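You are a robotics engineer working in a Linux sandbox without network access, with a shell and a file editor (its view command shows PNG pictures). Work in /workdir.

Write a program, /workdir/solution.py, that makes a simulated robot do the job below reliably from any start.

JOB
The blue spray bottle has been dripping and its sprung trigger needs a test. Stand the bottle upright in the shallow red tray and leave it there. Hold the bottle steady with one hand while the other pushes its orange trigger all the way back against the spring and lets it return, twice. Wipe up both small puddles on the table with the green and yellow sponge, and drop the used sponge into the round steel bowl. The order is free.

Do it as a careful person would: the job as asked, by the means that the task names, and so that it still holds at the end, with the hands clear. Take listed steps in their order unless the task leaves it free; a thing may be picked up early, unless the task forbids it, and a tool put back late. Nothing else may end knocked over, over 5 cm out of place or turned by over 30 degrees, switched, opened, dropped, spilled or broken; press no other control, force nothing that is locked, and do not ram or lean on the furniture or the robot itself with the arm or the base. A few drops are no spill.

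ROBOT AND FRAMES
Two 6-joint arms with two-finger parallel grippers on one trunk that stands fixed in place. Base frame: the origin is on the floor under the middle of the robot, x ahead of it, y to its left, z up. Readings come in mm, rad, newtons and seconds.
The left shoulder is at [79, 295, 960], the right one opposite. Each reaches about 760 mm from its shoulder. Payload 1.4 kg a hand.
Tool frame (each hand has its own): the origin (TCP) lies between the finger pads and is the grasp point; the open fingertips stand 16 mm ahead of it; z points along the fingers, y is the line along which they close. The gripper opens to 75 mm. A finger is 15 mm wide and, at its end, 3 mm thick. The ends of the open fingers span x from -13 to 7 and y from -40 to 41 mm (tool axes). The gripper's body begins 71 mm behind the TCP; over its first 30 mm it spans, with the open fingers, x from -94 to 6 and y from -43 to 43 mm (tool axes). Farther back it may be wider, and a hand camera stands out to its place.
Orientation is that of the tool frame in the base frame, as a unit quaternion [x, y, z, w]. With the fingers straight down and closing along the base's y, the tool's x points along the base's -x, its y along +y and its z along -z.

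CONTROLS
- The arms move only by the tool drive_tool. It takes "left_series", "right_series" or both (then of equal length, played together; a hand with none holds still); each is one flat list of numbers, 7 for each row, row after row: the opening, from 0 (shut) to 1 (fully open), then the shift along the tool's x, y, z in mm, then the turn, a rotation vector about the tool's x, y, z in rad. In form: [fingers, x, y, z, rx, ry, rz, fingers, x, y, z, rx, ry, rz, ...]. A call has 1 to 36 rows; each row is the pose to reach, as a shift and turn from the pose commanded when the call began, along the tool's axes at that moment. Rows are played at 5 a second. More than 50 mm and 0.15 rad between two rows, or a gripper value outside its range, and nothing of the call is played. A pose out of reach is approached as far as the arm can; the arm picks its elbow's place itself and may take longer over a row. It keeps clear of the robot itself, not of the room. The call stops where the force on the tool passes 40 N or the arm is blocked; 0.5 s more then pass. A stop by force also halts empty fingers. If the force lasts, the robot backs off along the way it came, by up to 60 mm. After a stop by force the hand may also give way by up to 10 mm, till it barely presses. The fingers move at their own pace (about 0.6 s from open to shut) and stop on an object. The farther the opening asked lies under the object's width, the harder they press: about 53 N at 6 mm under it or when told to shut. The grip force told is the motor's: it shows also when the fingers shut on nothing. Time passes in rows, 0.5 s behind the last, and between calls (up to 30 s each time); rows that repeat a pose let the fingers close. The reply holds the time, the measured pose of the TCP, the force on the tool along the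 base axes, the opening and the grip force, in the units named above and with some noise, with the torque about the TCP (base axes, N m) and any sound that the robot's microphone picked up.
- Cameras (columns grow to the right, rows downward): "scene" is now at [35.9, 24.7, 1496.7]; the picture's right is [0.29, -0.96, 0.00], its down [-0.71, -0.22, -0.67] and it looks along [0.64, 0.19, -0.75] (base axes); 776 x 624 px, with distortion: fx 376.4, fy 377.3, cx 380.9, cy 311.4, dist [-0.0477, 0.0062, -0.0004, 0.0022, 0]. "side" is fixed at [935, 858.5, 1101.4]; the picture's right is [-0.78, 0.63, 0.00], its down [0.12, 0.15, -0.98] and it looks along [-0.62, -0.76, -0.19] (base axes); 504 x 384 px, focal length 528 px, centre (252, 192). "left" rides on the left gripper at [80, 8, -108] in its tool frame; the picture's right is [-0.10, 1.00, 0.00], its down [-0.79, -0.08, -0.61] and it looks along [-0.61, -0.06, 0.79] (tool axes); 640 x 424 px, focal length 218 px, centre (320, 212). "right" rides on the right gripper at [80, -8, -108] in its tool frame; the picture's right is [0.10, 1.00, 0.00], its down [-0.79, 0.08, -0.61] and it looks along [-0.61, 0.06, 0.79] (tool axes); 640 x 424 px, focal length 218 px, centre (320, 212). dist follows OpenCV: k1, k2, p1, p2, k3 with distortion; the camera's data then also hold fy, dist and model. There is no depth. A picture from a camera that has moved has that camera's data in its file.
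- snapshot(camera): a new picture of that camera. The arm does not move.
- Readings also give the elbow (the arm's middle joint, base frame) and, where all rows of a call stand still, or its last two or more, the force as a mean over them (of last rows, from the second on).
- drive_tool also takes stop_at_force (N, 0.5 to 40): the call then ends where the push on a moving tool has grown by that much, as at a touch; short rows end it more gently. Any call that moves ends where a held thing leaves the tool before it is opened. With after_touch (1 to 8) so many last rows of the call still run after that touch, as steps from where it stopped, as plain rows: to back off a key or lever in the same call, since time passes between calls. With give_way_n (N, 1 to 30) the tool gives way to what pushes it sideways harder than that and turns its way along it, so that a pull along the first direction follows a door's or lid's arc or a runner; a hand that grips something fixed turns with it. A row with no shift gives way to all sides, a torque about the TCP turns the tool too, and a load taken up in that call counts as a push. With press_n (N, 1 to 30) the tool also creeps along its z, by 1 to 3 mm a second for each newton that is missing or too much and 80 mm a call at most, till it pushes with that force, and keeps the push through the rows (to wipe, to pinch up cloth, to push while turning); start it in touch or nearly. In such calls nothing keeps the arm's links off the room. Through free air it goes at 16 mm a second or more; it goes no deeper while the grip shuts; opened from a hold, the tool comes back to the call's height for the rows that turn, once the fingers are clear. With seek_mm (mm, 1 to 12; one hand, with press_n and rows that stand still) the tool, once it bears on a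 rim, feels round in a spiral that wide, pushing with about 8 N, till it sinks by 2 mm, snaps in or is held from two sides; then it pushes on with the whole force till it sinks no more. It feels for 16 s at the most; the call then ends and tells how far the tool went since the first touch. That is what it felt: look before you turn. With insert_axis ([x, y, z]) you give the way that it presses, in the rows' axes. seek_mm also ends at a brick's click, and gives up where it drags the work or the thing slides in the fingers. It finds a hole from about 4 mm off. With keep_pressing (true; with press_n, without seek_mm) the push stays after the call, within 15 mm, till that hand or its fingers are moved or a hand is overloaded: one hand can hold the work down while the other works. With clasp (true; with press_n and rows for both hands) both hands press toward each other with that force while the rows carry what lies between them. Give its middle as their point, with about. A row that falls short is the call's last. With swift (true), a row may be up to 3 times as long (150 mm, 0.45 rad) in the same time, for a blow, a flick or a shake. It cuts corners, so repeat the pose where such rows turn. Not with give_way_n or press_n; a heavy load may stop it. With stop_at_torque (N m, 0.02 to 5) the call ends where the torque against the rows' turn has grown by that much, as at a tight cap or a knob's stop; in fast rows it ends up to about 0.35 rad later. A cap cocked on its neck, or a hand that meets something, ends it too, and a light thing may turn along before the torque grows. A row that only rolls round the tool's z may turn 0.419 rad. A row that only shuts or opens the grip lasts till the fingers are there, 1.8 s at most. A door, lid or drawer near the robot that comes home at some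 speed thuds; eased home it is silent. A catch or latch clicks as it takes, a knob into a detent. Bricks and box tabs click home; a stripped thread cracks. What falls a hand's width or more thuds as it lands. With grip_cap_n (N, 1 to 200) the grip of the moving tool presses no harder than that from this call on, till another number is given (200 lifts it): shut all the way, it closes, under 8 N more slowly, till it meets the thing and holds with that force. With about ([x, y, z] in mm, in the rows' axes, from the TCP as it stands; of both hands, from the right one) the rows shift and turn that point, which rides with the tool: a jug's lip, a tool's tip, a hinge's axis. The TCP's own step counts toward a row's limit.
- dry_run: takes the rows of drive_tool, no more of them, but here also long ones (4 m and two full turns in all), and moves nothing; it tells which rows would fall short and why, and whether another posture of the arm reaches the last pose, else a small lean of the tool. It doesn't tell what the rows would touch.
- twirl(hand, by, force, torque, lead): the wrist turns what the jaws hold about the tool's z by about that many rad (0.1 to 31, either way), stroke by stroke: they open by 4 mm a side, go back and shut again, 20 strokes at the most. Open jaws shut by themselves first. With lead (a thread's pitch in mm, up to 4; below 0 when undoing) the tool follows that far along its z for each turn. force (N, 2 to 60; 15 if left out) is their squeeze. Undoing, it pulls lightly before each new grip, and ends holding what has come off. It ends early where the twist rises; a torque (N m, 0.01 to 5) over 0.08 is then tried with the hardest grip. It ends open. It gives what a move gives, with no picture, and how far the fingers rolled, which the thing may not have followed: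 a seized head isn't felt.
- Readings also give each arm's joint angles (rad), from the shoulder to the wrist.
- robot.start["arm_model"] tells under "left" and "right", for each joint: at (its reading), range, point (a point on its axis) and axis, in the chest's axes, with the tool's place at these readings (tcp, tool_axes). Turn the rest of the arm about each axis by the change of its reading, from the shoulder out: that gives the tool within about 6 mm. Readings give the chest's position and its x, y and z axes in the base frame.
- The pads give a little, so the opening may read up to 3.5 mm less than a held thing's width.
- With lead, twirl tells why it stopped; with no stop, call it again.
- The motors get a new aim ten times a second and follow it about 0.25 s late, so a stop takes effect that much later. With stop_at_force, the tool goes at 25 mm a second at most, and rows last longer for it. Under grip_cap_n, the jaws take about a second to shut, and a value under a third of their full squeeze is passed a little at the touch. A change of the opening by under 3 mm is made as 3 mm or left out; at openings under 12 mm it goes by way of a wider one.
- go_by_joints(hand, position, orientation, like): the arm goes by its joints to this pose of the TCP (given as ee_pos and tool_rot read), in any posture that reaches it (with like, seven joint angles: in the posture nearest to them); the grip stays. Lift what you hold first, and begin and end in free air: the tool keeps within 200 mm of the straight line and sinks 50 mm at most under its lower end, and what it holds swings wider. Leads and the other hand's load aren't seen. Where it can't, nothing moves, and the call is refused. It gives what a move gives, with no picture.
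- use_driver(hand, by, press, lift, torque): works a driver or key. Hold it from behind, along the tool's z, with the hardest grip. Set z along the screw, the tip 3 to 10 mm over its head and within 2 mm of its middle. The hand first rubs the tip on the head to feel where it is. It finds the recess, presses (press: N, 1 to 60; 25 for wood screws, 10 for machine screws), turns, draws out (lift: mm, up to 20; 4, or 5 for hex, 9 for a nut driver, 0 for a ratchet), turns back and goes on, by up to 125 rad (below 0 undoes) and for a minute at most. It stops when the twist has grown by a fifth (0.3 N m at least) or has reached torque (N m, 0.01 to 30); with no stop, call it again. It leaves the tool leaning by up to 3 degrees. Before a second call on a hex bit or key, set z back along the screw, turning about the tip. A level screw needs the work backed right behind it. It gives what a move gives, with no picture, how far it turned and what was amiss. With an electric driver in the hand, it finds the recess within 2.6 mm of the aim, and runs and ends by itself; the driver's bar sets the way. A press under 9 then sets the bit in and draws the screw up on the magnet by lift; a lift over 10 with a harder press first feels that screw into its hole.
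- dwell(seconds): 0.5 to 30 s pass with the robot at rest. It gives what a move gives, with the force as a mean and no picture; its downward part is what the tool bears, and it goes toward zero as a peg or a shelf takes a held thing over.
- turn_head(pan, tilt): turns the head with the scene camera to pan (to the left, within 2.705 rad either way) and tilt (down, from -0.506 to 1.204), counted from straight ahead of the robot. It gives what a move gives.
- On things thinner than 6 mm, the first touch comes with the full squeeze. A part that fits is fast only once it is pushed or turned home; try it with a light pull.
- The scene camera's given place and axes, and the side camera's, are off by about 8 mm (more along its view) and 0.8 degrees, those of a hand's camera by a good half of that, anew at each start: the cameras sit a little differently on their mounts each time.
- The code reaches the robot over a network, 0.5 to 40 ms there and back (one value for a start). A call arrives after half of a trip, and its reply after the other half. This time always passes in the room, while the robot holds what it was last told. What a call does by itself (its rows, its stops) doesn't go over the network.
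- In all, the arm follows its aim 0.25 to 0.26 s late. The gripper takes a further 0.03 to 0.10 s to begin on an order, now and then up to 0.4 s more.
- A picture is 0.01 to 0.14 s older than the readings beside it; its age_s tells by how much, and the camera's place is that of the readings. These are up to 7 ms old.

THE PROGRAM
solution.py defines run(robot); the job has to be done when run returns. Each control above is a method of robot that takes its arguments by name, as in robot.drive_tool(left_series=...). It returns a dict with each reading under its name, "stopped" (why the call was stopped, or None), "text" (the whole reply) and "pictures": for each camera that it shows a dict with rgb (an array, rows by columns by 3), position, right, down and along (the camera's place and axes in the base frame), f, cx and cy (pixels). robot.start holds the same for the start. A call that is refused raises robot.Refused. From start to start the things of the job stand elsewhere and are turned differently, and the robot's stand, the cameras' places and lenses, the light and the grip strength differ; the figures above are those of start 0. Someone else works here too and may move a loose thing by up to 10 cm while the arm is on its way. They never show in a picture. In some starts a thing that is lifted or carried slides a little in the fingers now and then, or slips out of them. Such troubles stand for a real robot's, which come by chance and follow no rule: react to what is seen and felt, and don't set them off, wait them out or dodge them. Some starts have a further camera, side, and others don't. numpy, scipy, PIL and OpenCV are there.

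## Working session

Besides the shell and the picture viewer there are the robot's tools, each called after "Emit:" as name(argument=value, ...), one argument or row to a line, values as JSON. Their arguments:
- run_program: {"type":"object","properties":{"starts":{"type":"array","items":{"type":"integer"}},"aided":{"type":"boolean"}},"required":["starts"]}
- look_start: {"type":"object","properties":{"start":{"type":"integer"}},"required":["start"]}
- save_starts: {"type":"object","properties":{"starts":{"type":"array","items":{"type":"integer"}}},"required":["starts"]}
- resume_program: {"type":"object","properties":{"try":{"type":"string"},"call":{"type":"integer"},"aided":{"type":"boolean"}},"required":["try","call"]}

Start 0 reads:
time_s: 0.0
left_ee_pos: [320.4, 226.9, 1013.9]
left_tool_rot: [0.0, 1.0, 0.0, -0.005]
left_ft_force: [-1.1, 0.0, -0.4]
left_wrist_torque: [-0.02, 0.01, 0.0]
left_gripper_width: 75.0
left_gripper_force: 0.0
left_joint angles: [0.234, 0.173, 0.0, 1.504, 1.475, 1.567, 0.232]
left_elbow: [124.1, 285.0, 1219.9]
right_ee_pos: [294.2, -415.0, 1010.0]
right_tool_rot: [0.002, 1.0, -0.006, 0.0]
right_ft_force: [-0.2, 0.4, -0.2]
right_wrist_torque: [0.0, 0.01, 0.03]
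right_gripper_width: 75.0
right_gripper_force: 0.1
right_joint angles: [-0.386, 0.112, 0.0, 1.588, 1.436, 1.581, -0.382]
right_elbow: [105.9, -319.0, 1221.9]
chest position: [0.1, -0.0, 960.0]
chest axes: [[1.0, -0.0002, 0.0], [0.0002, 1.0, 0.0], [0.0, 0.0, 1.0]]
head pan, tilt: [0.293, 0.841]
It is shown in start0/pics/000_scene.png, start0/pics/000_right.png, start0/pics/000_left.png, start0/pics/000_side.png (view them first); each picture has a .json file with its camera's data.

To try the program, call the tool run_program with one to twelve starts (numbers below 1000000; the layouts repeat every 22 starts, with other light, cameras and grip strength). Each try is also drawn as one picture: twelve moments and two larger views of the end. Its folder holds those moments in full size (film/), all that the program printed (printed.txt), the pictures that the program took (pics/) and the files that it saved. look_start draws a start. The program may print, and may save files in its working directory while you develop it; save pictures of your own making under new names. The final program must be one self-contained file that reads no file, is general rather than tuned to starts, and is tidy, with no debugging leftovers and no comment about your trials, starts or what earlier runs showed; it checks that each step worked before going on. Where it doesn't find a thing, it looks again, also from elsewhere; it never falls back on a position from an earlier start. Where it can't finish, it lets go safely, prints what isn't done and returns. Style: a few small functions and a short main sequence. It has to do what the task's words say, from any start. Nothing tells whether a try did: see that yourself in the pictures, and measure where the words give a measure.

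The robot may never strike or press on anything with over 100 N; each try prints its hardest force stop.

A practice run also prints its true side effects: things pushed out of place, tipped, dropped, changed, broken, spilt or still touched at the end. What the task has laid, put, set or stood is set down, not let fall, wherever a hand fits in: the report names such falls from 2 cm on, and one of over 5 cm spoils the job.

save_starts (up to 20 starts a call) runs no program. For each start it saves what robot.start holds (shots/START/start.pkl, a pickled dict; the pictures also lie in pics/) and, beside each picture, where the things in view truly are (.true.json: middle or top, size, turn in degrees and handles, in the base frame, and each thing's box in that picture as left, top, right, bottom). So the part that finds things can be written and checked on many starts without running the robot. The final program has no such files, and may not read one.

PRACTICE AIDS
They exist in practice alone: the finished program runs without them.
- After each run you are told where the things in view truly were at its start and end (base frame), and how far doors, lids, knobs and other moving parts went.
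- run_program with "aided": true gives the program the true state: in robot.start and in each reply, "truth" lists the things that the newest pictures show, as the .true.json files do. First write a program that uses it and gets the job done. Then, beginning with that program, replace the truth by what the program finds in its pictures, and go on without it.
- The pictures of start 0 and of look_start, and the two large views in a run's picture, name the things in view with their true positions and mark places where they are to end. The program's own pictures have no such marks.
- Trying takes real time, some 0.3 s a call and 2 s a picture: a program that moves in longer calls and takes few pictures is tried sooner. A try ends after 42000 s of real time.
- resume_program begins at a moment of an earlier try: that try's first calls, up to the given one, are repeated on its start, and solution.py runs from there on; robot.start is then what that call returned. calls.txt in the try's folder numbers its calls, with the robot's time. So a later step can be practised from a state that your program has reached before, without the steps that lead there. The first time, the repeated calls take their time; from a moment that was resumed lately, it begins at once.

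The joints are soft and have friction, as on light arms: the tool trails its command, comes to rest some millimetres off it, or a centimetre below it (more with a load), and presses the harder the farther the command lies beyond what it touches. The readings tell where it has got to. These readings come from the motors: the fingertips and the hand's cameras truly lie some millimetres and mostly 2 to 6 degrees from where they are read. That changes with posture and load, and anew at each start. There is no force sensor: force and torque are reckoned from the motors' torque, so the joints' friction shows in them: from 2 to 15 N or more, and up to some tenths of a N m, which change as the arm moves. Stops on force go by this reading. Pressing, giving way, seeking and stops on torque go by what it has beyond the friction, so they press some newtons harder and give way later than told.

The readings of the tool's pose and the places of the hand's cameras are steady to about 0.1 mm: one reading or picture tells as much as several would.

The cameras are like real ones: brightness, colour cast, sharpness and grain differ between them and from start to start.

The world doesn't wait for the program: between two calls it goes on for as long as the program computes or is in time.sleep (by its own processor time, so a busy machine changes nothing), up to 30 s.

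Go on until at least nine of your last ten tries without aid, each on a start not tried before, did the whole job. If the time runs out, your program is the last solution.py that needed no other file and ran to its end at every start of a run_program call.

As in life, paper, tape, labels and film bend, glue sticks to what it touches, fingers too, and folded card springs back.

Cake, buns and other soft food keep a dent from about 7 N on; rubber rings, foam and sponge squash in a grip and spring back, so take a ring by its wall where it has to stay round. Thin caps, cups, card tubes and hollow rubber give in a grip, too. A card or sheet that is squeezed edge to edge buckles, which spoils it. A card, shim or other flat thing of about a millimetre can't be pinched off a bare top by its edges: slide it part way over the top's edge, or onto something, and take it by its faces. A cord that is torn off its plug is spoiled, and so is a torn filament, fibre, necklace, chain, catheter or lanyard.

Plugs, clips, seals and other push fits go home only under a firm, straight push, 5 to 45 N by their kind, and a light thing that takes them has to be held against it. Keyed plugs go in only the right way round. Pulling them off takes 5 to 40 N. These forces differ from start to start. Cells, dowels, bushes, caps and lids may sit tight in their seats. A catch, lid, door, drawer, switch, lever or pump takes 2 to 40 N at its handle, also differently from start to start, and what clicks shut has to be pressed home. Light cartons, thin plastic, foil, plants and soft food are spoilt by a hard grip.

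```bash
cd /workdir; ls -laR . | head -60; cat start0/pics/*.json; nproc; free -g; python3 -c "import cv2, numpy, scipy; print(cv2.__version__, numpy.__version__, scipy.__version__)"
```

```text
.:
total 16
drwxr-xr-x  4 agent agent 4096 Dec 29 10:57 .
drwxr-xr-x 22 root  root  4096 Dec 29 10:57 ..
drwxr-xr-x  2 agent agent 4096 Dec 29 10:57 pics
drwxr-xr-x  3 agent agent 4096 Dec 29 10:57 start0

./pics:
total 8
drwxr-xr-x 2 agent agent 4096 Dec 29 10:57 .
drwxr-xr-x 4 agent agent 4096 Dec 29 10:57 ..

./start0:
total 12
drwxr-xr-x 3 agent agent 4096 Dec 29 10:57 .
drwxr-xr-x 4 agent agent 4096 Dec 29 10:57 ..
drwxr-xr-x 2 agent agent 4096 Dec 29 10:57 pics

./start0/pics:
total 1612
drwxr-xr-x 2 agent agent   4096 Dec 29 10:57 .
drwxr-xr-x 3 agent agent   4096 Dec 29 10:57 ..
-rw-r--r-- 1 agent agent    198 Jan  1  1970 000_left.json
-rw-r--r-- 1 agent agent 370801 Jan  1  1970 000_left.png
-rw-r--r-- 1 agent agent    198 Jan  1  1970 000_right.json
-rw-r--r-- 1 agent agent 394569 Jan  1  1970 000_right.png
-rw-r--r-- 1 agent agent    273 Jan  1  1970 000_scene.json
-rw-r--r-- 1 agent agent 599838 Jan  1  1970 000_scene.png
-rw-r--r-- 1 agent agent    196 Jan  1  1970 000_side.json
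-rw-r--r-- 1 agent agent 250080 Jan  1  1970 000_side.png
{"position": [241.8, 234.8, 1123.7], "right": [0.0985, 0.9952, -0.0026], "down": [0.7937, -0.0769, 0.6035], "along": [0.6003, -0.0615, -0.7975], "f": 218.4, "cx": 320.0, "cy": 212.0, "age_s": 0.029}{"position": [214.1, -421.1, 1118.2], "right": [-0.0938, 0.9955, -0.0124], "down": [0.7871, 0.0817, 0.6114], "along": [0.6097, 0.0476, -0.7912], "f": 218.4, "cx": 320.0, "cy": 212.0, "age_s": 0.044}{"position": [35.9, 24.7, 1496.7], "right": [0.2887, -0.9574, 0.0], "down": [-0.7138, -0.2152, -0.6665], "along": [0.6381, 0.1924, -0.7455], "f": 376.4, "cx": 380.9, "cy": 311.4, "fy": 377.3, "dist": [-0.0477, 0.0062, -0.0004, 0.0022, 0], "model": "radial", "age_s": 0.048}{"position": [935.0, 858.5, 1101.4], "right": [-0.7778, 0.6285, 0.0], "down": [0.1184, 0.1466, -0.9821], "along": [-0.6172, -0.7639, -0.1884], "f": 527.5, "cx": 252.0, "cy": 192.0, "age_s": 0.048}2
               total        used        free      shared  buff/cache   available
Mem:               3           0           3           0           0           3
Swap:              0           0           0
4.12.0 2.3.5 1.16.1
```

View /workdir/start0/pics/000_scene.png

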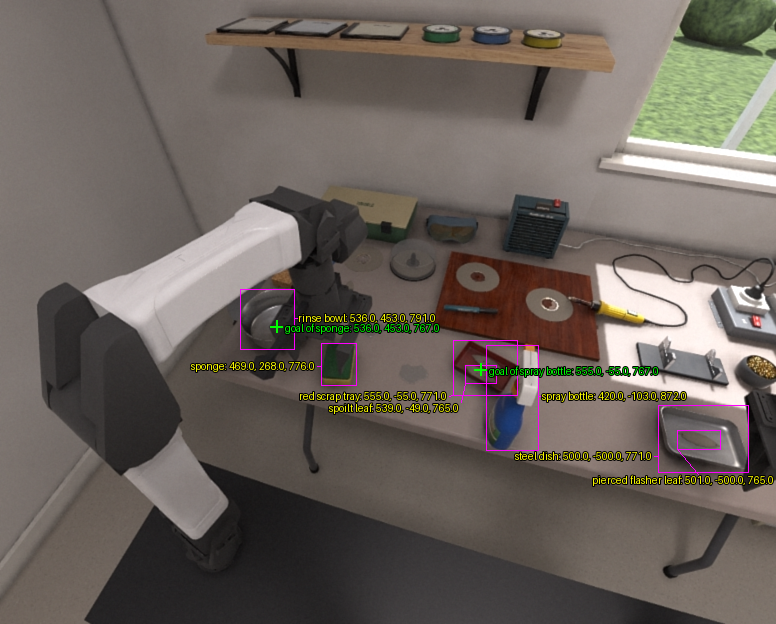

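View /workdir/start0/pics/000_right.png

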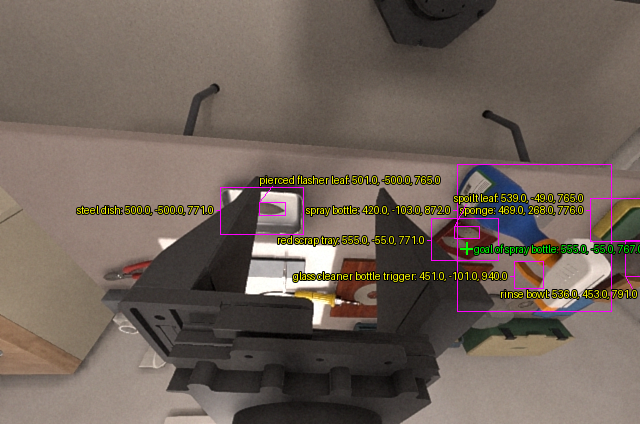

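View /workdir/start0/pics/000_left.png

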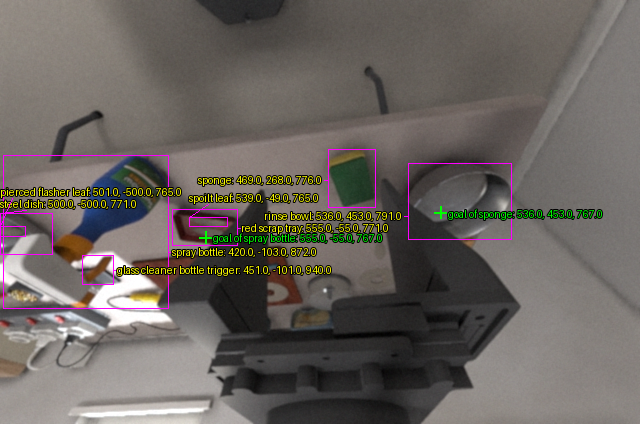

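View /workdir/start0/pics/000_side.png

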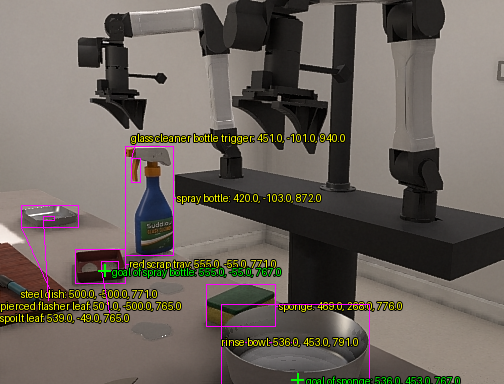

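Emit:
save_starts(
  starts=[0,1,2,3,4,5,6,7,8,9,10,11,12,13,14,15,16,17,18,19],
)

```text
shots/0: start.pkl, pics/000_scene.true.json, pics/000_right.true.json, pics/000_left.true.json, pics/000_side.true.json
shots/1: start.pkl, pics/000_scene.true.json, pics/000_right.true.json, pics/000_left.true.json, pics/000_side.true.json
shots/2: start.pkl, pics/000_scene.true.json, pics/000_right.true.json, pics/000_left.true.json, pics/000_side.true.json
shots/3: start.pkl, pics/000_scene.true.json, pics/000_right.true.json, pics/000_left.true.json, pics/000_side.true.json
shots/4: start.pkl, pics/000_scene.true.json, pics/000_right.true.json, pics/000_left.true.json, pics/000_side.true.json
shots/5: start.pkl, pics/000_scene.true.json, pics/000_right.true.json, pics/000_left.true.json, pics/000_side.true.json
shots/6: start.pkl, pics/000_scene.true.json, pics/000_right.true.json, pics/000_left.true.json, pics/000_side.true.json
shots/7: start.pkl, pics/000_scene.true.json, pics/000_right.true.json, pics/000_left.true.json, pics/000_side.true.json
shots/8: start.pkl, pics/000_scene.true.json, pics/000_right.true.json, pics/000_left.true.json, pics/000_side.true.json
shots/9: start.pkl, pics/000_scene.true.json, pics/000_right.true.json, pics/000_left.true.json, pics/000_side.true.json
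shots/10: start.pkl, pics/000_scene.true.json, pics/000_right.true.json, pics/000_left.true.json, pics/000_side.true.json
shots/11: start.pkl, pics/000_scene.true.json, pics/000_right.true.json, pics/000_left.true.json, pics/000_side.true.json
shots/12: start.pkl, pics/000_scene.true.json, pics/000_right.true.json, pics/000_left.true.json, pics/000_side.true.json
shots/13: start.pkl, pics/000_scene.true.json, pics/000_right.true.json, pics/000_left.true.json, pics/000_side.true.json
shots/14: start.pkl, pics/000_scene.true.json, pics/000_right.true.json, pics/000_left.true.json, pics/000_side.true.json
shots/15: start.pkl, pics/000_scene.true.json, pics/000_right.true.json, pics/000_left.true.json, pics/000_side.true.json
shots/16: start.pkl, pics/000_scene.true.json, pics/000_right.true.json, pics/000_left.true.json, pics/000_side.true.json
shots/17: start.pkl, pics/000_scene.true.json, pics/000_right.true.json, pics/000_left.true.json, pics/000_side.true.json
shots/18: start.pkl, pics/000_scene.true.json, pics/000_right.true.json, pics/000_left.true.json, pics/000_side.true.json
shots/19: start.pkl, pics/000_scene.true.json, pics/000_right.true.json, pics/000_left.true.json, pics/000_side.true.json
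```

Emit:
save_starts(
  starts=[20,21,22,23,24,25,26,27,28,29,30,31,32,33,34,35,36,37,38,39],
)

```text
shots/20: start.pkl, pics/000_scene.true.json, pics/000_right.true.json, pics/000_left.true.json, pics/000_side.true.json
shots/21: start.pkl, pics/000_scene.true.json, pics/000_right.true.json, pics/000_left.true.json, pics/000_side.true.json
shots/22: start.pkl, pics/000_scene.true.json, pics/000_right.true.json, pics/000_left.true.json, pics/000_side.true.json
shots/23: start.pkl, pics/000_scene.true.json, pics/000_right.true.json, pics/000_left.true.json, pics/000_side.true.json
shots/24: start.pkl, pics/000_scene.true.json, pics/000_right.true.json, pics/000_left.true.json, pics/000_side.true.json
shots/25: start.pkl, pics/000_scene.true.json, pics/000_right.true.json, pics/000_left.true.json, pics/000_side.true.json
shots/26: start.pkl, pics/000_scene.true.json, pics/000_right.true.json, pics/000_left.true.json, pics/000_side.true.json
shots/27: start.pkl, pics/000_scene.true.json, pics/000_right.true.json, pics/000_left.true.json, pics/000_side.true.json
shots/28: start.pkl, pics/000_scene.true.json, pics/000_right.true.json, pics/000_left.true.json, pics/000_side.true.json
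shots/29: start.pkl, pics/000_scene.true.json, pics/000_right.true.json, pics/000_left.true.json, pics/000_side.true.json
shots/30: start.pkl, pics/000_scene.true.json, pics/000_right.true.json, pics/000_left.true.json, pics/000_side.true.json
shots/31: start.pkl, pics/000_scene.true.json, pics/000_right.true.json, pics/000_left.true.json, pics/000_side.true.json
shots/32: start.pkl, pics/000_scene.true.json, pics/000_right.true.json, pics/000_left.true.json, pics/000_side.true.json
shots/33: start.pkl, pics/000_scene.true.json, pics/000_right.true.json, pics/000_left.true.json, pics/000_side.true.json
shots/34: start.pkl, pics/000_scene.true.json, pics/000_right.true.json, pics/000_left.true.json, pics/000_side.true.json
shots/35: start.pkl, pics/000_scene.true.json, pics/000_right.true.json, pics/000_left.true.json, pics/000_side.true.json
shots/36: start.pkl, pics/000_scene.true.json, pics/000_right.true.json, pics/000_left.true.json, pics/000_side.true.json
shots/37: start.pkl, pics/000_scene.true.json, pics/000_right.true.json, pics/000_left.true.json, pics/000_side.true.json
shots/38: start.pkl, pics/000_scene.true.json, pics/000_right.true.json, pics/000_left.true.json, pics/000_side.true.json
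shots/39: start.pkl, pics/000_scene.true.json, pics/000_right.true.json, pics/000_left.true.json, pics/000_side.true.json
```

```bash
cd /workdir; ls shots/0 shots/0/pics; cat shots/0/pics/000_scene.true.json; python3 -c "
import pickle, pprint
s=pickle.load(open('shots/0/start.pkl','rb'))
for k,v in s.items():
    if k=='pictures':
        for c,p in v.items(): print(c,{a:(b if a!='rgb' else b.shape) for a,b in p.items()})
    else: print(k,':',v)
"
```

```text
shots/0:
pics
start.pkl

shots/0/pics:
000_left.json
000_left.png
000_left.true.json
000_right.json
000_right.png
000_right.true.json
000_scene.json
000_scene.png
000_scene.true.json
000_side.json
000_side.png
000_side.true.json
{"time_s": 0.0, "things": [{"name": "spray bottle", "centre": [420.0, -103.0, 872.0], "size": [99.0, 52.0, 225.0], "yaw": -177.0, "tilt": 0, "foot_top_z": [760.0, 985.0], "box": [486, 345, 538, 450]}, {"name": "red scrap tray", "centre": [555.0, -55.0, 771.0], "size": [125.0, 85.0, 22.0], "yaw": -110.0, "tilt": 0, "foot_top_z": [760.0, 782.0], "box": [453, 340, 517, 395]}, {"name": "glass cleaner bottle trigger", "centre": [451.0, -101.0, 940.0], "handles": [[458.0, -101.0, 935.0]], "moves": "turns", "axis": [-0.05, 1.0, 0.0], "pivot": [447.0, -102.0, 963.0], "now": -0.0, "shut_open": [0.0, 20.0]}, {"name": "sponge", "centre": [469.0, 268.0, 776.0], "corners": [[519.0, 248.0, 777.0], [506.0, 307.0, 763.0], [419.0, 288.0, 763.0], [432.0, 229.0, 763.0]], "top_z": 792.0, "box": [321, 343, 356, 385]}, {"name": "rinse bowl", "centre": [536.0, 453.0, 791.0], "size": [170.0, 166.0, 63.0], "yaw": 124.0, "tilt": 0, "foot_top_z": [760.0, 823.0], "box": [240, 289, 294, 349]}, {"name": "steel dish", "centre": [500.0, -500.0, 771.0], "size": [150.0, 105.0, 22.0], "yaw": -90.0, "tilt": 0, "foot_top_z":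 [760.0, 782.0], "box": [658, 405, 748, 472]}, {"name": "pierced flasher leaf", "centre": [501.0, -500.0, 765.0], "size": [78.0, 30.0, 1.0], "yaw": -88.0, "tilt": 0, "foot_top_z": [764.0, 765.0], "box": [677, 430, 720, 449]}, {"name": "spoilt leaf", "centre": [539.0, -49.0, 765.0], "size": [78.0, 30.0, 1.0], "yaw": -102.0, "tilt": 0, "foot_top_z": [764.0, 765.0], "box": [465, 365, 496, 383]}]}stopped : None
text : time_s: 0.0
left_ee_pos: [320.4, 226.9, 1013.9]
left_tool_rot: [0.0, 1.0, 0.0, -0.005]
left_ft_force: [-1.1, 0.0, -0.4]
left_wrist_torque: [-0.02, 0.01, 0.0]
left_gripper_width: 75.0
left_gripper_force: 0.0
left_joint angles: [0.234, 0.173, 0.0, 1.504, 1.475, 1.567, 0.232]
left_elbow: [124.1, 285.0, 1219.9]
right_ee_pos: [294.2, -415.0, 1010.0]
right_tool_rot: [0.002, 1.0, -0.006, 0.0]
right_ft_force: [-0.2, 0.4, -0.2]
right_wrist_torque: [0.0, 0.01, 0.03]
right_gripper_width: 75.0
right_gripper_force: 0.1
right_joint angles: [-0.386, 0.112, 0.0, 1.588, 1.436, 1.581, -0.382]
right_elbow: [105.9, -319.0, 1221.9]
chest position: [0.1, -0.0, 960.0]
chest axes: [[1.0, -0.0002, 0.0], [0.0002, 1.0, 0.0], [0.0, 0.0, 1.0]]
head pan, tilt: [0.293, 0.841]
time_s : 0.0
left_ee_pos : [320.4, 226.9, 1013.9]
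left_tool_rot : [0.0, 1.0, 0.0, -0.005]
left_ft_force : [-1.1, 0.0, -0.4]
left_wrist_torque : [-0.02, 0.01, 0.0]
left_gripper_width : 75.0
left_gripper_force : 0.0
left_joint angles : [0.234, 0.173, 0.0, 1.504, 1.475, 1.567, 0.232]
left_elbow : [124.1, 285.0, 1219.9]
right_ee_pos : [294.2, -415.0, 1010.0]
right_tool_rot : [0.002, 1.0, -0.006, 0.0]
right_ft_force : [-0.2, 0.4, -0.2]
right_wrist_torque : [0.0, 0.01, 0.03]
right_gripper_width : 75.0
right_gripper_force : 0.1
right_joint angles : [-0.386, 0.112, 0.0, 1.588, 1.436, 1.581, -0.382]
right_elbow : [105.9, -319.0, 1221.9]
chest position : [0.1, -0.0, 960.0]
chest axes : [[1.0, -0.0002, 0.0], [0.0002, 1.0, 0.0], [0.0, 0.0, 1.0]]
head pan, tilt : [0.293, 0.841]
scene {'position': array([  35.9,   24.7, 1496.7]), 'right': array([ 0.2887, -0.9574,  0.    ]), 'down': array([-0.7138, -0.2152, -0.6665]), 'along': array([ 0.6381,  0.1924, -0.7455]), 'f': 376.4, 'cx': 380.9, 'cy': 311.4, 'fy': 377.3, 'dist': array([-0.0477,  0.0062, -0.0004,  0.0022,  0.    ]), 'model': 'radial', 'age_s': 0.048, 'rgb': (624, 776, 3)}
right {'position': array([ 214.1, -421.1, 1118.2]), 'right': array([-0.0938,  0.9955, -0.0124]), 'down': array([0.7871, 0.0817, 0.6114]), 'along': array([ 0.6097,  0.0476, -0.7912]), 'f': 218.4, 'cx': 320.0, 'cy': 212.0, 'age_s': 0.044, 'rgb': (424, 640, 3)}
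left {'position': array([ 241.8,  234.8, 1123.7]), 'right': array([ 0.0985,  0.9952, -0.0026]), 'down': array([ 0.7937, -0.0769,  0.6035]), 'along': array([ 0.6003, -0.0615, -0.7975]), 'f': 218.4, 'cx': 320.0, 'cy': 212.0, 'age_s': 0.029, 'rgb': (424, 640, 3)}
side {'position': array([ 935. ,  858.5, 1101.4]), 'right': array([-0.7778,  0.6285,  0.    ]), 'down': array([ 0.1184,  0.1466, -0.9821]), 'along': array([-0.6172, -0.7639, -0.1884]), 'f': 527.5, 'cx': 252.0, 'cy': 192.0, 'age_s': 0.048, 'rgb': (384, 504, 3)}
arm_model : {'left': {'at': [0.23318, 0.17296, 0.0, 1.5043, 1.47445, 1.56765, 0.23248], 'range': [[-2.58309, 3.01942], [-1.53589, 2.05949], [0.0, 0.0], [0.03491, 3.05433], [-1.53589, 1.53589], [0.03491, 3.10669], [-2.05949, 2.05949]], 'point': [[60.0, 300.0, -40.9], [79.5, 295.4, 0.0], [79.5, 295.4, 0.0], [123.7, 284.9, 260.1], [366.9, 227.1, 293.7], [404.6, 218.2, 219.3], [365.8, 227.3, 184.4]], 'axis': [[0.0, 0.0, -1.0], [0.2311, 0.9729, 0.0], [0.0, 0.0, 0.0], [0.2311, 0.9729, 0.0], [0.2311, 0.9729, 0.0], [0.9729, -0.2311, -0.0102], [0.0106, 0.0007, 0.9999]], 'slides': [False, False, False, False, False, False, False], 'tcp': [320.4, 227.2, 53.9], 'tool_axes': [[-0.9999, 0.0006, 0.0106], [0.0006, 1.0, -0.0007], [-0.0106, -0.0007, -0.9999]]}, 'right': {'at': [-0.38607, 0.11118, 0.0, 1.58825, 1.43728, 1.58109, -0.38275], 'range': [[-2.58309, 3.01942], [-1.53589, 2.05949], [0.0, 0.0], [0.03491, 3.05433], [-1.53589, 1.53589], [0.03491, 3.10669], [-2.05949, 2.05949]], 'point': [[60.0, -300.0, -40.9], [78.5, -307.5, 0.0], [78.5, -307.5, 0.0], [105.7, -318.5, 262.4], [337.9, -412.9, 290.4], [374.8, -428.0, 216.6], [338.3, -413.5, 181.1]], 'axis': [[0.0, 0.0, 1.0], [0.3766, 0.9264, 0.0], [0.0, 0.0, 0.0], [0.3766, 0.9264, 0.0], [0.3766, 0.9264, 0.0], [-0.9264, 0.3766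, -0.0049], [0.0007, -0.0114, -0.9999]], 'slides': [False, False, False, False, False, False, False], 'tcp': [294.3, -414.8, 50.1], 'tool_axes': [[-1.0, 0.0034, -0.0007], [0.0034, 0.9999, -0.0114], [0.0007, -0.0114, -0.9999]]}}
```

```bash
cd /workdir; python3 -c "
import pickle, json
for i in range(40):
    s=pickle.load(open(f'shots/{i}/start.pkl','rb'))
    T={}
    for c in s['pictures']:
        for t in json.load(open(f'shots/{i}/pics/000_{c}.true.json'))['things']: T[t['name']]=t
    print(i, list(s['pictures']), s['head pan, tilt'], s['chest position'], s['left_ee_pos'], s['right_ee_pos'], s['pictures']['scene']['position'], s['pictures']['scene']['f'],s['pictures']['scene']['rgb'].shape, s['pictures']['left']['f'])
    for n,t in T.items():
        print('    ',n,{k:v for k,v in t.items() if k not in ('name','box')})
" > all_truth.txt; head -120 all_truth.txt
```

```text
0 ['scene', 'right', 'left', 'side'] [0.293, 0.841] [0.1, -0.0, 960.0] [320.4, 226.9, 1013.9] [294.2, -415.0, 1010.0] [  35.9   24.7 1496.7] 376.4 (624, 776, 3) 218.4
     spray bottle {'centre': [420.0, -103.0, 872.0], 'size': [99.0, 52.0, 225.0], 'yaw': -177.0, 'tilt': 0, 'foot_top_z': [760.0, 985.0]}
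     red scrap tray {'centre': [555.0, -55.0, 771.0], 'size': [125.0, 85.0, 22.0], 'yaw': -110.0, 'tilt': 0, 'foot_top_z': [760.0, 782.0]}
     glass cleaner bottle trigger {'centre': [451.0, -101.0, 940.0], 'handles': [[458.0, -101.0, 935.0]], 'moves': 'turns', 'axis': [-0.05, 1.0, 0.0], 'pivot': [447.0, -102.0, 963.0], 'now': -0.0, 'shut_open': [0.0, 20.0]}
     sponge {'centre': [469.0, 268.0, 776.0], 'corners': [[519.0, 248.0, 777.0], [506.0, 307.0, 763.0], [419.0, 288.0, 763.0], [432.0, 229.0, 763.0]], 'top_z': 792.0}
     rinse bowl {'centre': [536.0, 453.0, 791.0], 'size': [170.0, 166.0, 63.0], 'yaw': 124.0, 'tilt': 0, 'foot_top_z': [760.0, 823.0]}
     steel dish {'centre': [500.0, -500.0, 771.0], 'size': [150.0, 105.0, 22.0], 'yaw': -90.0, 'tilt': 0, 'foot_top_z': [760.0, 782.0]}
     pierced flasher leaf {'centre': [501.0, -500.0, 765.0], 'size': [78.0, 30.0, 1.0], 'yaw': -88.0, 'tilt': 0, 'foot_top_z': [764.0, 765.0]}
     spoilt leaf {'centre': [539.0, -49.0, 765.0], 'size': [78.0, 30.0, 1.0], 'yaw': -102.0, 'tilt': 0, 'foot_top_z': [764.0, 765.0]}
1 ['scene', 'right', 'left', 'side'] [0.096, 1.045] [0.2, -0.0, 959.8] [280.3, 179.2, 1014.1] [274.7, -445.1, 1007.8] [  25.7    6.9 1480.6] 417.9 (624, 776, 3) 218.4
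     spray bottle {'centre': [453.0, -205.0, 872.0], 'size': [99.0, 52.0, 225.0], 'yaw': -164.0, 'tilt': 0, 'foot_top_z': [760.0, 985.0]}
     red scrap tray {'centre': [473.0, -83.0, 771.0], 'size': [125.0, 85.0, 22.0], 'yaw': 156.0, 'tilt': 0, 'foot_top_z': [760.0, 782.0]}
     glass cleaner bottle trigger {'centre': [483.0, -196.0, 940.0], 'handles': [[489.0, -194.0, 935.0]], 'moves': 'turns', 'axis': [-0.28, 0.96, 0.0], 'pivot': [479.0, -197.0, 963.0], 'now': -0.0, 'shut_open': [0.0, 20.0]}
     sponge {'centre': [405.0, 180.0, 776.0], 'corners': [[438.0, 138.0, 763.0], [431.0, 227.0, 763.0], [372.0, 222.0, 763.0], [378.0, 133.0, 777.0]], 'top_z': 792.0}
     rinse bowl {'centre': [435.0, 344.0, 791.0], 'size': [170.0, 166.0, 63.0], 'yaw': 175.0, 'tilt': 0, 'foot_top_z': [760.0, 823.0]}
     steel dish {'centre': [450.0, -550.0, 771.0], 'size': [150.0, 105.0, 22.0], 'yaw': -90.0, 'tilt': 0, 'foot_top_z': [760.0, 782.0]}
     pierced flasher leaf {'centre': [451.0, -550.0, 765.0], 'size': [78.0, 30.0, 1.0], 'yaw': -88.0, 'tilt': 0, 'foot_top_z': [764.0, 765.0]}
     spoilt leaf {'centre': [466.0, -100.0, 765.0], 'size': [77.0, 31.0, 1.0], 'yaw': -11.0, 'tilt': 0, 'foot_top_z': [764.0, 765.0]}
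2 ['scene', 'right', 'left', 'side'] [0.173, 1.051] [0.1, -0.1, 959.9] [240.7, 126.4, 1034.4] [271.6, -448.1, 1010.6] [  24.6   12.3 1480.2] 397.9 (624, 776, 3) 218.4
     spray bottle {'centre': [516.0, -228.0, 872.0], 'size': [99.0, 52.0, 225.0], 'yaw': 164.0, 'tilt': 0, 'foot_top_z': [760.0, 985.0]}
     red scrap tray {'centre': [507.0, -100.0, 771.0], 'size': [125.0, 85.0, 22.0], 'yaw': -159.0, 'tilt': 0, 'foot_top_z': [760.0, 782.0]}
     glass cleaner bottle trigger {'centre': [546.0, -236.0, 940.0], 'handles': [[552.0, -238.0, 935.0]], 'moves': 'turns', 'axis': [0.28, 0.96, 0.0], 'pivot': [542.0, -235.0, 963.0], 'now': -0.0, 'shut_open': [0.0, 20.0]}
     sponge {'centre': [356.0, 116.0, 776.0], 'corners': [[385.0, 70.0, 777.0], [387.0, 160.0, 763.0], [327.0, 161.0, 777.0], [325.0, 72.0, 789.0]], 'top_z': 792.0}
     rinse bowl {'centre': [442.0, 424.0, 791.0], 'size': [170.0, 166.0, 63.0], 'yaw': -62.0, 'tilt': 0, 'foot_top_z': [760.0, 823.0]}
     steel dish {'centre': [450.0, -550.0, 771.0], 'size': [150.0, 105.0, 22.0], 'yaw': -90.0, 'tilt': 0, 'foot_top_z': [760.0, 782.0]}
     pierced flasher leaf {'centre': [451.0, -550.0, 765.0], 'size': [78.0, 30.0, 1.0], 'yaw': -88.0, 'tilt': 0, 'foot_top_z': [764.0, 765.0]}
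     spoilt leaf {'centre': [501.0, -84.0, 765.0], 'size': [78.0, 30.0, 1.0], 'yaw': -151.0, 'tilt': 0, 'foot_top_z': [764.0, 765.0]}
3 ['scene', 'right', 'left', 'side'] [0.162, 0.997] [-0.1, 0.1, 960.0] [276.6, 185.3, 1013.7] [284.1, -431.6, 1011.4] [  28.5   12.2 1484.2] 399.4 (624, 776, 3) 218.4
     spray bottle {'centre': [443.0, -241.0, 872.0], 'size': [99.0, 52.0, 225.0], 'yaw': -76.0, 'tilt': 0, 'foot_top_z': [760.0, 985.0]}
     red scrap tray {'centre': [445.0, -55.0, 771.0], 'size': [125.0, 85.0, 22.0], 'yaw': -23.0, 'tilt': 0, 'foot_top_z': [760.0, 782.0]}
     glass cleaner bottle trigger {'centre': [436.0, -211.0, 940.0], 'handles': [[434.0, -204.0, 935.0]], 'moves': 'turns', 'axis': [-0.97, -0.24, 0.0], 'pivot': [437.0, -215.0, 963.0], 'now': -0.0, 'shut_open': [0.0, 20.0]}
     sponge {'centre': [358.0, 232.0, 776.0], 'corners': [[387.0, 187.0, 777.0], [389.0, 276.0, 789.0], [329.0, 277.0, 777.0], [327.0, 188.0, 763.0]], 'top_z': 792.0}
     rinse bowl {'centre': [446.0, 446.0, 791.0], 'size': [170.0, 166.0, 63.0], 'yaw': -47.0, 'tilt': 0, 'foot_top_z': [760.0, 823.0]}
     steel dish {'centre': [450.0, -500.0, 771.0], 'size': [150.0, 105.0, 22.0], 'yaw': -90.0, 'tilt': 0, 'foot_top_z': [760.0, 782.0]}
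     pierced flasher leaf {'centre': [451.0, -500.0, 765.0], 'size': [78.0, 30.0, 1.0], 'yaw': -88.0, 'tilt': 0, 'foot_top_z': [764.0, 765.0]}
     spoilt leaf {'centre': [438.0, -71.0, 765.0], 'size': [78.0, 30.0, 1.0], 'yaw': -15.0, 'tilt': 0, 'foot_top_z': [764.0, 765.0]}
     iron stand {'centre': [645.0, -505.0, 787.0], 'size': [190.0, 75.0, 54.0], 'yaw': -90.0, 'tilt': 0, 'foot_top_z': [760.0, 814.0]}
4 ['scene', 'right', 'left', 'side'] [0.113, 1.164] [-0.2, -0.0, 960.0] [311.5, 245.1, 1014.0] [262.1, -70.4, 1014.1] [  16.3    7.  1472.6] 331.6 (624, 776, 3) 218.4
     spray bottle {'centre': [364.0, -263.0, 872.0], 'size': [99.0, 52.0, 225.0], 'yaw': 76.0, 'tilt': 0, 'foot_top_z': [760.0, 985.0]}
     red scrap tray {'centre': [423.0, -53.0, 771.0], 'size': [125.0, 85.0, 22.0], 'yaw': 62.0, 'tilt': 0, 'foot_top_z': [760.0, 782.0]}
     glass cleaner bottle trigger {'centre': [357.0, -293.0, 940.0], 'handles': [[355.0, -300.0, 935.0]], 'moves': 'turns', 'axis': [0.97, -0.24, 0.0], 'pivot': [358.0, -289.0, 963.0], 'now': -0.0, 'shut_open': [0.0, 20.0]}
     sponge {'centre': [400.0, 237.0, 776.0], 'corners': [[454.0, 231.0, 763.0], [426.0, 284.0, 763.0], [347.0, 243.0, 777.0], [374.0, 190.0, 763.0]], 'top_z': 792.0}
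     rinse bowl {'centre': [438.0, 485.0, 791.0], 'size': [170.0, 166.0, 63.0], 'yaw': 173.0, 'tilt': 0, 'foot_top_z': [760.0, 823.0]}
     spoilt leaf {'centre': [438.0, -61.0, 765.0], 'size': [78.0, 30.0, 1.0], 'yaw': 70.0, 'tilt': 0, 'foot_top_z': [764.0, 765.0]}
     rough flasher leaf {'centre': [665.0, 334.0, 761.0], 'size': [31.0, 77.0, 1.0], 'yaw': -70.0, 'tilt': 0, 'foot_top_z': [760.0, 761.0]}
5 ['scene', 'right', 'left', 'side'] [0.009, 0.998] [0.0, 0.0, 959.8] [305.0, 135.1, 1014.3] [303.0, -140.1, 1014.5] [2.940e+01 6.000e-01 1.484e+03] 389.0 (624, 776, 3) 218.4
     spray bottle {'centre': [444.0, -352.0, 872.0], 'size': [99.0, 52.0, 225.0], 'yaw': -90.0, 'tilt': 0, 'foot_top_z': [760.0, 985.0]}
     red scrap tray {'centre': [435.0, -86.0, 771.0], 'size': [125.0, 85.0, 22.0], 'yaw': 141.0, 'tilt': 0, 'foot_top_z': [760.0, 782.0]}
     glass cleaner bottle trigger {'centre': [444.0, -321.0, 940.0], 'handles': [[444.0, -314.0, 935.0]], 'moves': 'turns', 'axis': [-1.0, -0.01, 0.0], 'pivot': [444.0, -325.0, 963.0], 'now': -0.0, 'shut_open': [0.0, 20.0]}
     sponge {'centre': [422.0, 163.0, 776.0], 'corners': [[474.0, 177.0, 777.0], [390.0, 206.0, 789.0], [370.0, 149.0, 777.0], [455.0, 120.0, 763.0]], 'top_z': 792.0}
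     rinse bowl {'centre': [501.0, 357.0, 791.0], 'size': [170.0, 166.0, 63.0], 'yaw': 170.0, 'tilt': 0, 'foot_top_z': [760.0, 823.0]}
     spoilt leaf {'centre': [446.0, -73.0, 765.0], 'size': [78.0, 30.0, 1.0], 'yaw': 149.0, 'tilt': 0, 'foot_top_z': [764.0, 765.0]}
     marker cap {'centre': [675.0, -96.0, 780.0], 'size': [17.0, 18.0, 46.0], 'yaw': -169.0, 'tilt': 89, 'foot_top_z': [768.0, 792.0]}
     marker pen {'centre': [666.0, -44.0, 779.0], 'size': [13.0, 12.0, 121.0], 'yaw': -169.0, 'tilt': 89, 'foot_top_z': [770.0, 789.0]}
6 ['scene', 'right', 'left', 'side'] [0.0, 1.108] [0.0, 0.2, 959.9] [258.6, 85.8, 1013.3] [305.1, -134.7, 1013.8] [  21.2    0.  1476.2] 359.0 (624, 776, 3) 218.4
     spray bottle {'centre': [368.0, -321.0, 872.0], 'size': [99.0, 52.0, 225.0], 'yaw': 87.0, 'tilt': 0, 'foot_top_z': [760.0, 985.0]}
     red scrap tray {'centre': [373.0, -153.0, 771.0], 'size': [125.0, 85.0, 22.0], 'yaw': 162.0, 'tilt': 0, 'foot_top_z': [760.0, 782.0]}
     glass cleaner bottle trigger {'centre': [366.0, -351.0, 940.0], 'handles': [[366.0, -358.0, 935.0]], 'moves': 'turns', 'axis': [1.0, -0.04, 0.0], 'pivot': [366.0, -347.0, 963.0], 'now': -0.0, 'shut_open': [0.0, 20.0]}
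     sponge {'centre': [388.0, 119.0, 776.0], 'corners': [[418.0, 74.0, 763.0], [418.0, 164.0, 789.0], [358.0, 164.0, 763.0], [358.0, 74.0, 763.0]], 'top_z': 792.0}
     rinse bowl {'centre': [410.0, 340.0, 791.0], 'size': [170.0, 166.0, 63.0], 'yaw': 168.0, 'tilt': 0, 'foot_top_z': [760.0, 823.0]}
     spoilt leaf {'centre': [367.0, -171.0, 765.0], 'size': [77.0, 31.0, 1.0], 'yaw': -5.0, 'tilt': 0, 'foot_top_z': [764.0, 765.0]}
     marker pen {'centre': [616.0, -94.0, 779.0], 'size': [13.0, 12.0, 121.0], 'yaw': -169.0, 'tilt': 89, 'foot_top_z': [770.0, 789.0]}
     marker cap {'centre': [625.0, -146.0, 780.0], 'size': [17.0, 18.0, 46.0], 'yaw': -169.0, 'tilt': 89, 'foot_top_z': [768.0, 792.0]}
7 ['scene', 'right', 'left', 'side'] [-0.061, 0.789] [0.0, 0.0, 960.0] [307.3, 133.5, 1013.7] [245.9, -482.1, 1011.7] [  42.4   -5.4 1501.3] 334.7 (624, 776, 3) 218.4
     spray bottle {'centre': [452.0, -404.0, 872.0], 'size': [99.0, 52.0, 225.0], 'yaw': 90.0, 'tilt': 0, 'foot_top_z': [760.0, 985.0]}
     red scrap tray {'centre': [496.0, -139.0, 771.0], 'size': [125.0, 85.0, 22.0], 'yaw': 99.0, 'tilt': 0, 'foot_top_z': [760.0, 782.0]}
     glass cleaner bottle trigger {'centre': [452.0, -434.0, 940.0], 'handles': [[452.0, -441.0, 935.0]], 'moves': 'turns', 'axis': [1.0, 0.0, 0.0], 'pivot': [452.0, -430.0, 963.0], 'now': -0.0, 'shut_open': [0.0, 20.0]}
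     sponge {'centre': [455.0, 145.0, 776.0], 'corners': [[502.0, 118.0, 763.0], [498.0, 178.0, 763.0], [409.0, 172.0, 777.0], [412.0, 112.0, 763.0]], 'top_z': 792.0}
     rinse bowl {'centre': [479.0, 317.0, 791.0], 'size': [170.0, 166.0, 63.0], 'yaw': -157.0, 'tilt': 0, 'foot_top_z': [760.0, 823.0]}
     steel dish {'centre': [500.0, -600.0, 771.0], 'size': [150.0, 105.0, 22.0], 'yaw': -90.0, 'tilt': 0, 'foot_top_z': [760.0, 782.0]}
     pierced flasher leaf {'centre': [501.0, -600.0, 765.0], 'size': [78.0, 30.0, 1.0], 'yaw': -88.0, 'tilt': 0, 'foot_top_z': [764.0, 765.0]}
     spoilt leaf {'centre': [513.0, -136.0, 765.0], 'size': [78.0, 30.0, 1.0], 'yaw': 107.0, 'tilt': 0, 'foot_top_z': [764.0, 765.0]}
8 ['scene', 'right', 'left', 'side'] [0.003, 0.958] [0.0, -0.1, 960.0] [258.0, 85.9, 1014.4] [296.4, -151.2, 1014.2] [3.2300e+01 3.0000e-01 1.4871e+03] 325.0 (624, 776, 3) 218.4
     spray bottle {'centre': [440.0, -346.0, 872.0], 'size': [99.0, 52.0, 225.0], 'yaw': 66.0, 'tilt': 0, 'foot_top_z': [760.0, 985.0]}
     red scrap tray {'centre': [410.0, -84.0, 771.0], 'size': [125.0, 85.0, 22.0], 'yaw': -11.0, 'tilt': 0, 'foot_top_z': [760.0, 782.0]}
     glass cleaner bottle trigger {'centre': [427.0, -374.0, 940.0], 'handles': [[424.0, -380.0, 935.0]], 'moves': 'turns', 'axis': [0.91, -0.4, 0.0], 'pivot': [429.0, -370.0, 963.0], 'now': -0.0, 'shut_open': [0.0, 20.0]}
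     sponge {'centre': [389.0, 169.0, 776.0], 'corners': [[428.0, 206.0, 763.0], [370.0, 219.0, 777.0], [350.0, 132.0, 789.0], [408.0, 119.0, 763.0]], 'top_z': 792.0}
     rinse bowl {'centre': [454.0, 399.0, 791.0], 'size': [170.0, 166.0, 63.0], 'yaw': -176.0, 'tilt': 0, 'foot_top_z': [760.0, 823.0]}
     spoilt leaf {'centre': [413.0, -66.0, 765.0], 'size': [77.0, 31.0, 1.0], 'yaw': -178.0, 'tilt': 0, 'foot_top_z': [764.0, 765.0]}
     marker cap {'centre': [675.0, -96.0, 780.0], 'size': [17.0, 18.0, 46.0], 'yaw': -169.0, 'tilt': 89, 'foot_top_z': [768.0, 792.0]}
9 ['scene', 'right', 'left', 'side'] [0.105, 0.922] [0.0, 0.1, 960.0] [295.3, 154.2, 1013.9] [277.1, -442.3, 1009.5] [  34.3    8.4 1490.1] 357.7 (624, 776, 3) 218.4
     spray bottle {'centre': [501.0, -222.0, 872.0], 'size': [99.0, 52.0, 225.0], 'yaw': 71.0, 'tilt': 0, 'foot_top_z': [760.0, 985.0]}
     red scrap tray {'centre': [385.0, -79.0, 771.0], 'size': [125.0, 85.0, 22.0], 'yaw': 15.0, 'tilt': 0, 'foot_top_z': [760.0, 782.0]}
     glass cleaner bottle trigger {'centre': [492.0, -251.0, 940.0], 'handles': [[489.0, -258.0, 935.0]], 'moves': 'turns', 'axis': [0.95, -0.32, 0.0], 'pivot': [493.0, -247.0, 963.0], 'now': -0.0, 'shut_open': [0.0, 20.0]}
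     sponge {'centre': [393.0, 215.0, 776.0], 'corners': [[439.0, 244.0, 763.0], [349.0, 246.0, 777.0], [347.0, 186.0, 763.0], [437.0, 184.0, 763.0]], 'top_z': 792.0}
     rinse bowl {'centre': [446.0, 374.0, 791.0], 'size': [170.0, 166.0, 63.0], 'yaw': -161.0, 'tilt': 0, 'foot_top_z': [760.0, 823.0]}
     steel dish {'centre': [450.0, -550.0, 771.0], 'size': [150.0, 105.0, 22.0], 'yaw': -90.0, 'tilt': 0, 'foot_top_z': [760.0, 782.0]}
     pierced flasher leaf {'centre': [451.0, -550.0, 765.0], 'size': [78.0, 30.0, 1.0], 'yaw': -88.0, 'tilt': 0, 'foot_top_z': [764.0, 765.0]}
     spoilt leaf {'centre': [390.0, -96.0, 765.0], 'size': [78.0, 30.0, 1.0], 'yaw': 23.0, 'tilt': 0, 'foot_top_z': [764.0, 765.0]}
10 ['scene', 'right', 'left', 'side'] [0.049, 0.916] [-0.2, -0.2, 959.9] [299.9, 152.1, 1014.6] [258.5, -464.2, 1011.3] [  34.9    4.  1490.5] 393.6 (624, 776, 3) 218.4
     spray bottle {'centre': [462.0, -340.0, 872.0], 'size': [99.0, 52.0, 225.0], 'yaw': 1.0, 'tilt': 0, 'foot_top_z': [760.0, 985.0]}
     red scrap tray {'centre': [417.0, -115.0, 771.0], 'size': [125.0, 85.0, 22.0], 'yaw': -149.0, 'tilt': 0, 'foot_top_z': [760.0, 782.0]}
     glass cleaner bottle trigger {'centre': [431.0, -341.0, 940.0], 'handles': [[424.0, -341.0, 935.0]], 'moves': 'turns', 'axis': [0.02, -1.0, 0.0], 'pivot': [435.0, -341.0, 963.0], 'now': -0.0, 'shut_open': [0.0, 20.0]}
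     sponge {'centre': [393.0, 173.0, 776.0], 'corners': [[440.0, 148.0, 763.0], [435.0, 207.0, 777.0], [346.0, 198.0, 789.0], [351.0, 139.0, 763.0]], 'top_z': 792.0}
     rinse bowl {'centre': [408.0, 343.0, 791.0], 'size': [170.0, 166.0, 63.0], 'yaw': 98.0, 'tilt': 0, 'foot_top_z': [760.0, 823.0]}
     steel dish {'centre': [450.0, -550.0, 771.0], 'size': [150.0, 105.0, 22.0], 'yaw': -90.0, 'tilt': 0, 'foot_top_z': [760.0, 782.0]}
     pierced flasher leaf {'centre': [451.0, -550.0, 765.0], 'size': [78.0, 30.0, 1.0], 'yaw': -88.0, 'tilt': 0, 'foot_top_z': [764.0, 765.0]}
     spoilt leaf {'centre': [427.0, -131.0, 765.0], 'size': [77.0, 31.0, 1.0], 'yaw': 44.0, 'tilt': 0, 'foot_top_z': [764.0, 765.0]}
11 ['scene', 'right', 'left', 'side'] [0.044, 0.991] [0.1, 0.0, 960.2] [253.3, 103.0, 1013.7] [304.6, -133.8, 1014.2] [  29.8    3.3 1484.5] 372.2 (624, 776, 3) 218.4
     spray bottle {'centre': [434.0, -348.0, 872.0], 'size': [99.0, 52.0, 225.0], 'yaw': -13.0, 'tilt': 0, 'foot_top_z': [760.0, 985.0]}
     red scrap tray {'centre': [391.0, -81.0, 771.0], 'size': [125.0, 85.0, 22.0], 'yaw': 85.0, 'tilt': 0, 'foot_top_z': [760.0, 782.0]}
     glass cleaner bottle trigger {'centre': [404.0, -341.0, 940.0], 'handles': [[397.0, -340.0, 935.0]], 'moves': 'turns', 'axis': [-0.23, -0.97, 0.0], 'pivot': [408.0, -342.0, 963.0], 'now': -0.0, 'shut_open': [0.0, 20.0]}
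     sponge {'centre': [445.0, 199.0, 776.0], 'corners': [[484.0, 162.0, 763.0], [464.0, 249.0, 763.0], [406.0, 236.0, 763.0], [426.0, 149.0, 777.0]], 'top_z': 792.0}
     rinse bowl {'centre': [459.0, 372.0, 791.0], 'size': [170.0, 166.0, 63.0], 'yaw': -92.0, 'tilt': 0, 'foot_top_z': [760.0, 823.0]}
     spoilt leaf {'centre': [408.0, -83.0, 765.0], 'size': [78.0, 30.0, 1.0], 'yaw': 93.0, 'tilt': 0, 'foot_top_z': [764.0, 765.0]}
     marker cap {'centre': [675.0, -96.0, 780.0], 'size': [17.0, 18.0, 46.0], 'yaw': -169.0, 'tilt': 89, 'foot_top_z': [768.0, 792.0]}
     marker pen {'centre': [666.0, -44.0, 779.0], 'size': [13.0, 12.0, 121.0], 'yaw': -169.0, 'tilt': 89, 'foot_top_z': [770.0, 789.0]}
12 ['scene', 'right', 'left', 'side'] [0.122, 0.935] [-0.1, 0.0, 960.2] [306.4, 131.3, 1014.6] [270.9, -451.0, 1010.5] [  33.1    9.7 1488.9] 360.2 (624, 776, 3) 218.4
     spray bottle {'centre': [470.0, -283.0, 872.0], 'size': [99.0, 52.0, 225.0], 'yaw': 97.0, 'tilt': 0, 'foot_top_z': [760.0, 985.0]}
     red scrap tray {'centre': [529.0, -93.0, 771.0], 'size': [125.0, 85.0, 22.0], 'yaw': 76.0, 'tilt': 0, 'foot_top_z': [760.0, 782.0]}
     glass cleaner bottle trigger {'centre': [474.0, -313.0, 940.0], 'handles': [[475.0, -320.0, 935.0]], 'moves': 'turns', 'axis': [0.99, 0.13, 0.0], 'pivot': [473.0, -309.0, 963.0], 'now': -0.0, 'shut_open': [0.0, 20.0]}
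     sponge {'centre': [373.0, 183.0, 776.0], 'corners': [[422.0, 205.0, 763.0], [334.0, 220.0, 763.0], [324.0, 161.0, 777.0], [412.0, 146.0, 789.0]], 'top_z': 792.0}
     rinse bowl {'centre': [469.0, 407.0, 791.0], 'size': [170.0, 166.0, 63.0], 'yaw': 91.0, 'tilt': 0, 'foot_top_z': [760.0, 823.0]}
     steel dish {'centre': [450.0, -550.0, 771.0], 'size': [150.0, 105.0, 22.0], 'yaw': -90.0, 'tilt': 0, 'foot_top_z': [760.0, 782.0]}
     pierced flasher leaf {'centre': [451.0, -550.0, 765.0], 'size': [78.0, 30.0, 1.0], 'yaw': -88.0, 'tilt': 0, 'foot_top_z': [764.0, 765.0]}
     spoilt leaf {'centre': [546.0, -97.0, 765.0], 'size': [78.0, 30.0, 1.0], 'yaw': 84.0, 'tilt': 0, 'foot_top_z': [764.0, 765.0]}
13 ['scene', 'right', 'left', 'side'] [0.01, 0.93] [-0.1, 0.2, 960.0] [266.0, 57.1, 1015.1] [289.4, -165.2, 1014.0] [3.4100e+01 8.0000e-01 1.4893e+03] 383.3 (624, 776, 3) 218.4
     spray bottle {'centre': [452.0, -385.0, 872.0], 'size': [99.0, 52.0, 225.0], 'yaw': -31.0, 'tilt': 0, 'foot_top_z': [760.0, 985.0]}
     red scrap tray {'centre': [497.0, -189.0, 771.0], 'size': [125.0, 85.0, 22.0], 'yaw': -58.0, 'tilt': 0, 'foot_top_z': [760.0, 782.0]}
     glass cleaner bottle trigger {'centre': [425.0, -369.0, 940.0], 'handles': [[420.0, -365.0, 935.0]], 'moves': 'turns', 'axis': [-0.52, -0.85, 0.0], 'pivot': [429.0, -371.0, 963.0], 'now': -0.0, 'shut_open': [0.0, 20.0]}
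```

```bash
cd /workdir; mkdir -p v; python3 -c "
import pickle, cv2, numpy as np
for g in range(4):
    ims=[]
    for i in range(g*6,g*6+6):
        s=pickle.load(open(f'shots/{i}/start.pkl','rb'))
        im=cv2.resize(s['pictures']['scene']['rgb'][:,:,::-1],(776,624)).copy()
        cv2.putText(im,str(i),(10,30),0,1,(0,255,255),2)
        ims.append(im)
    cv2.imwrite(f'v/g{g}.png',np.vstack([np.hstack(ims[:3]),np.hstack(ims[3:])]))
"
```

```text
(no output)
```

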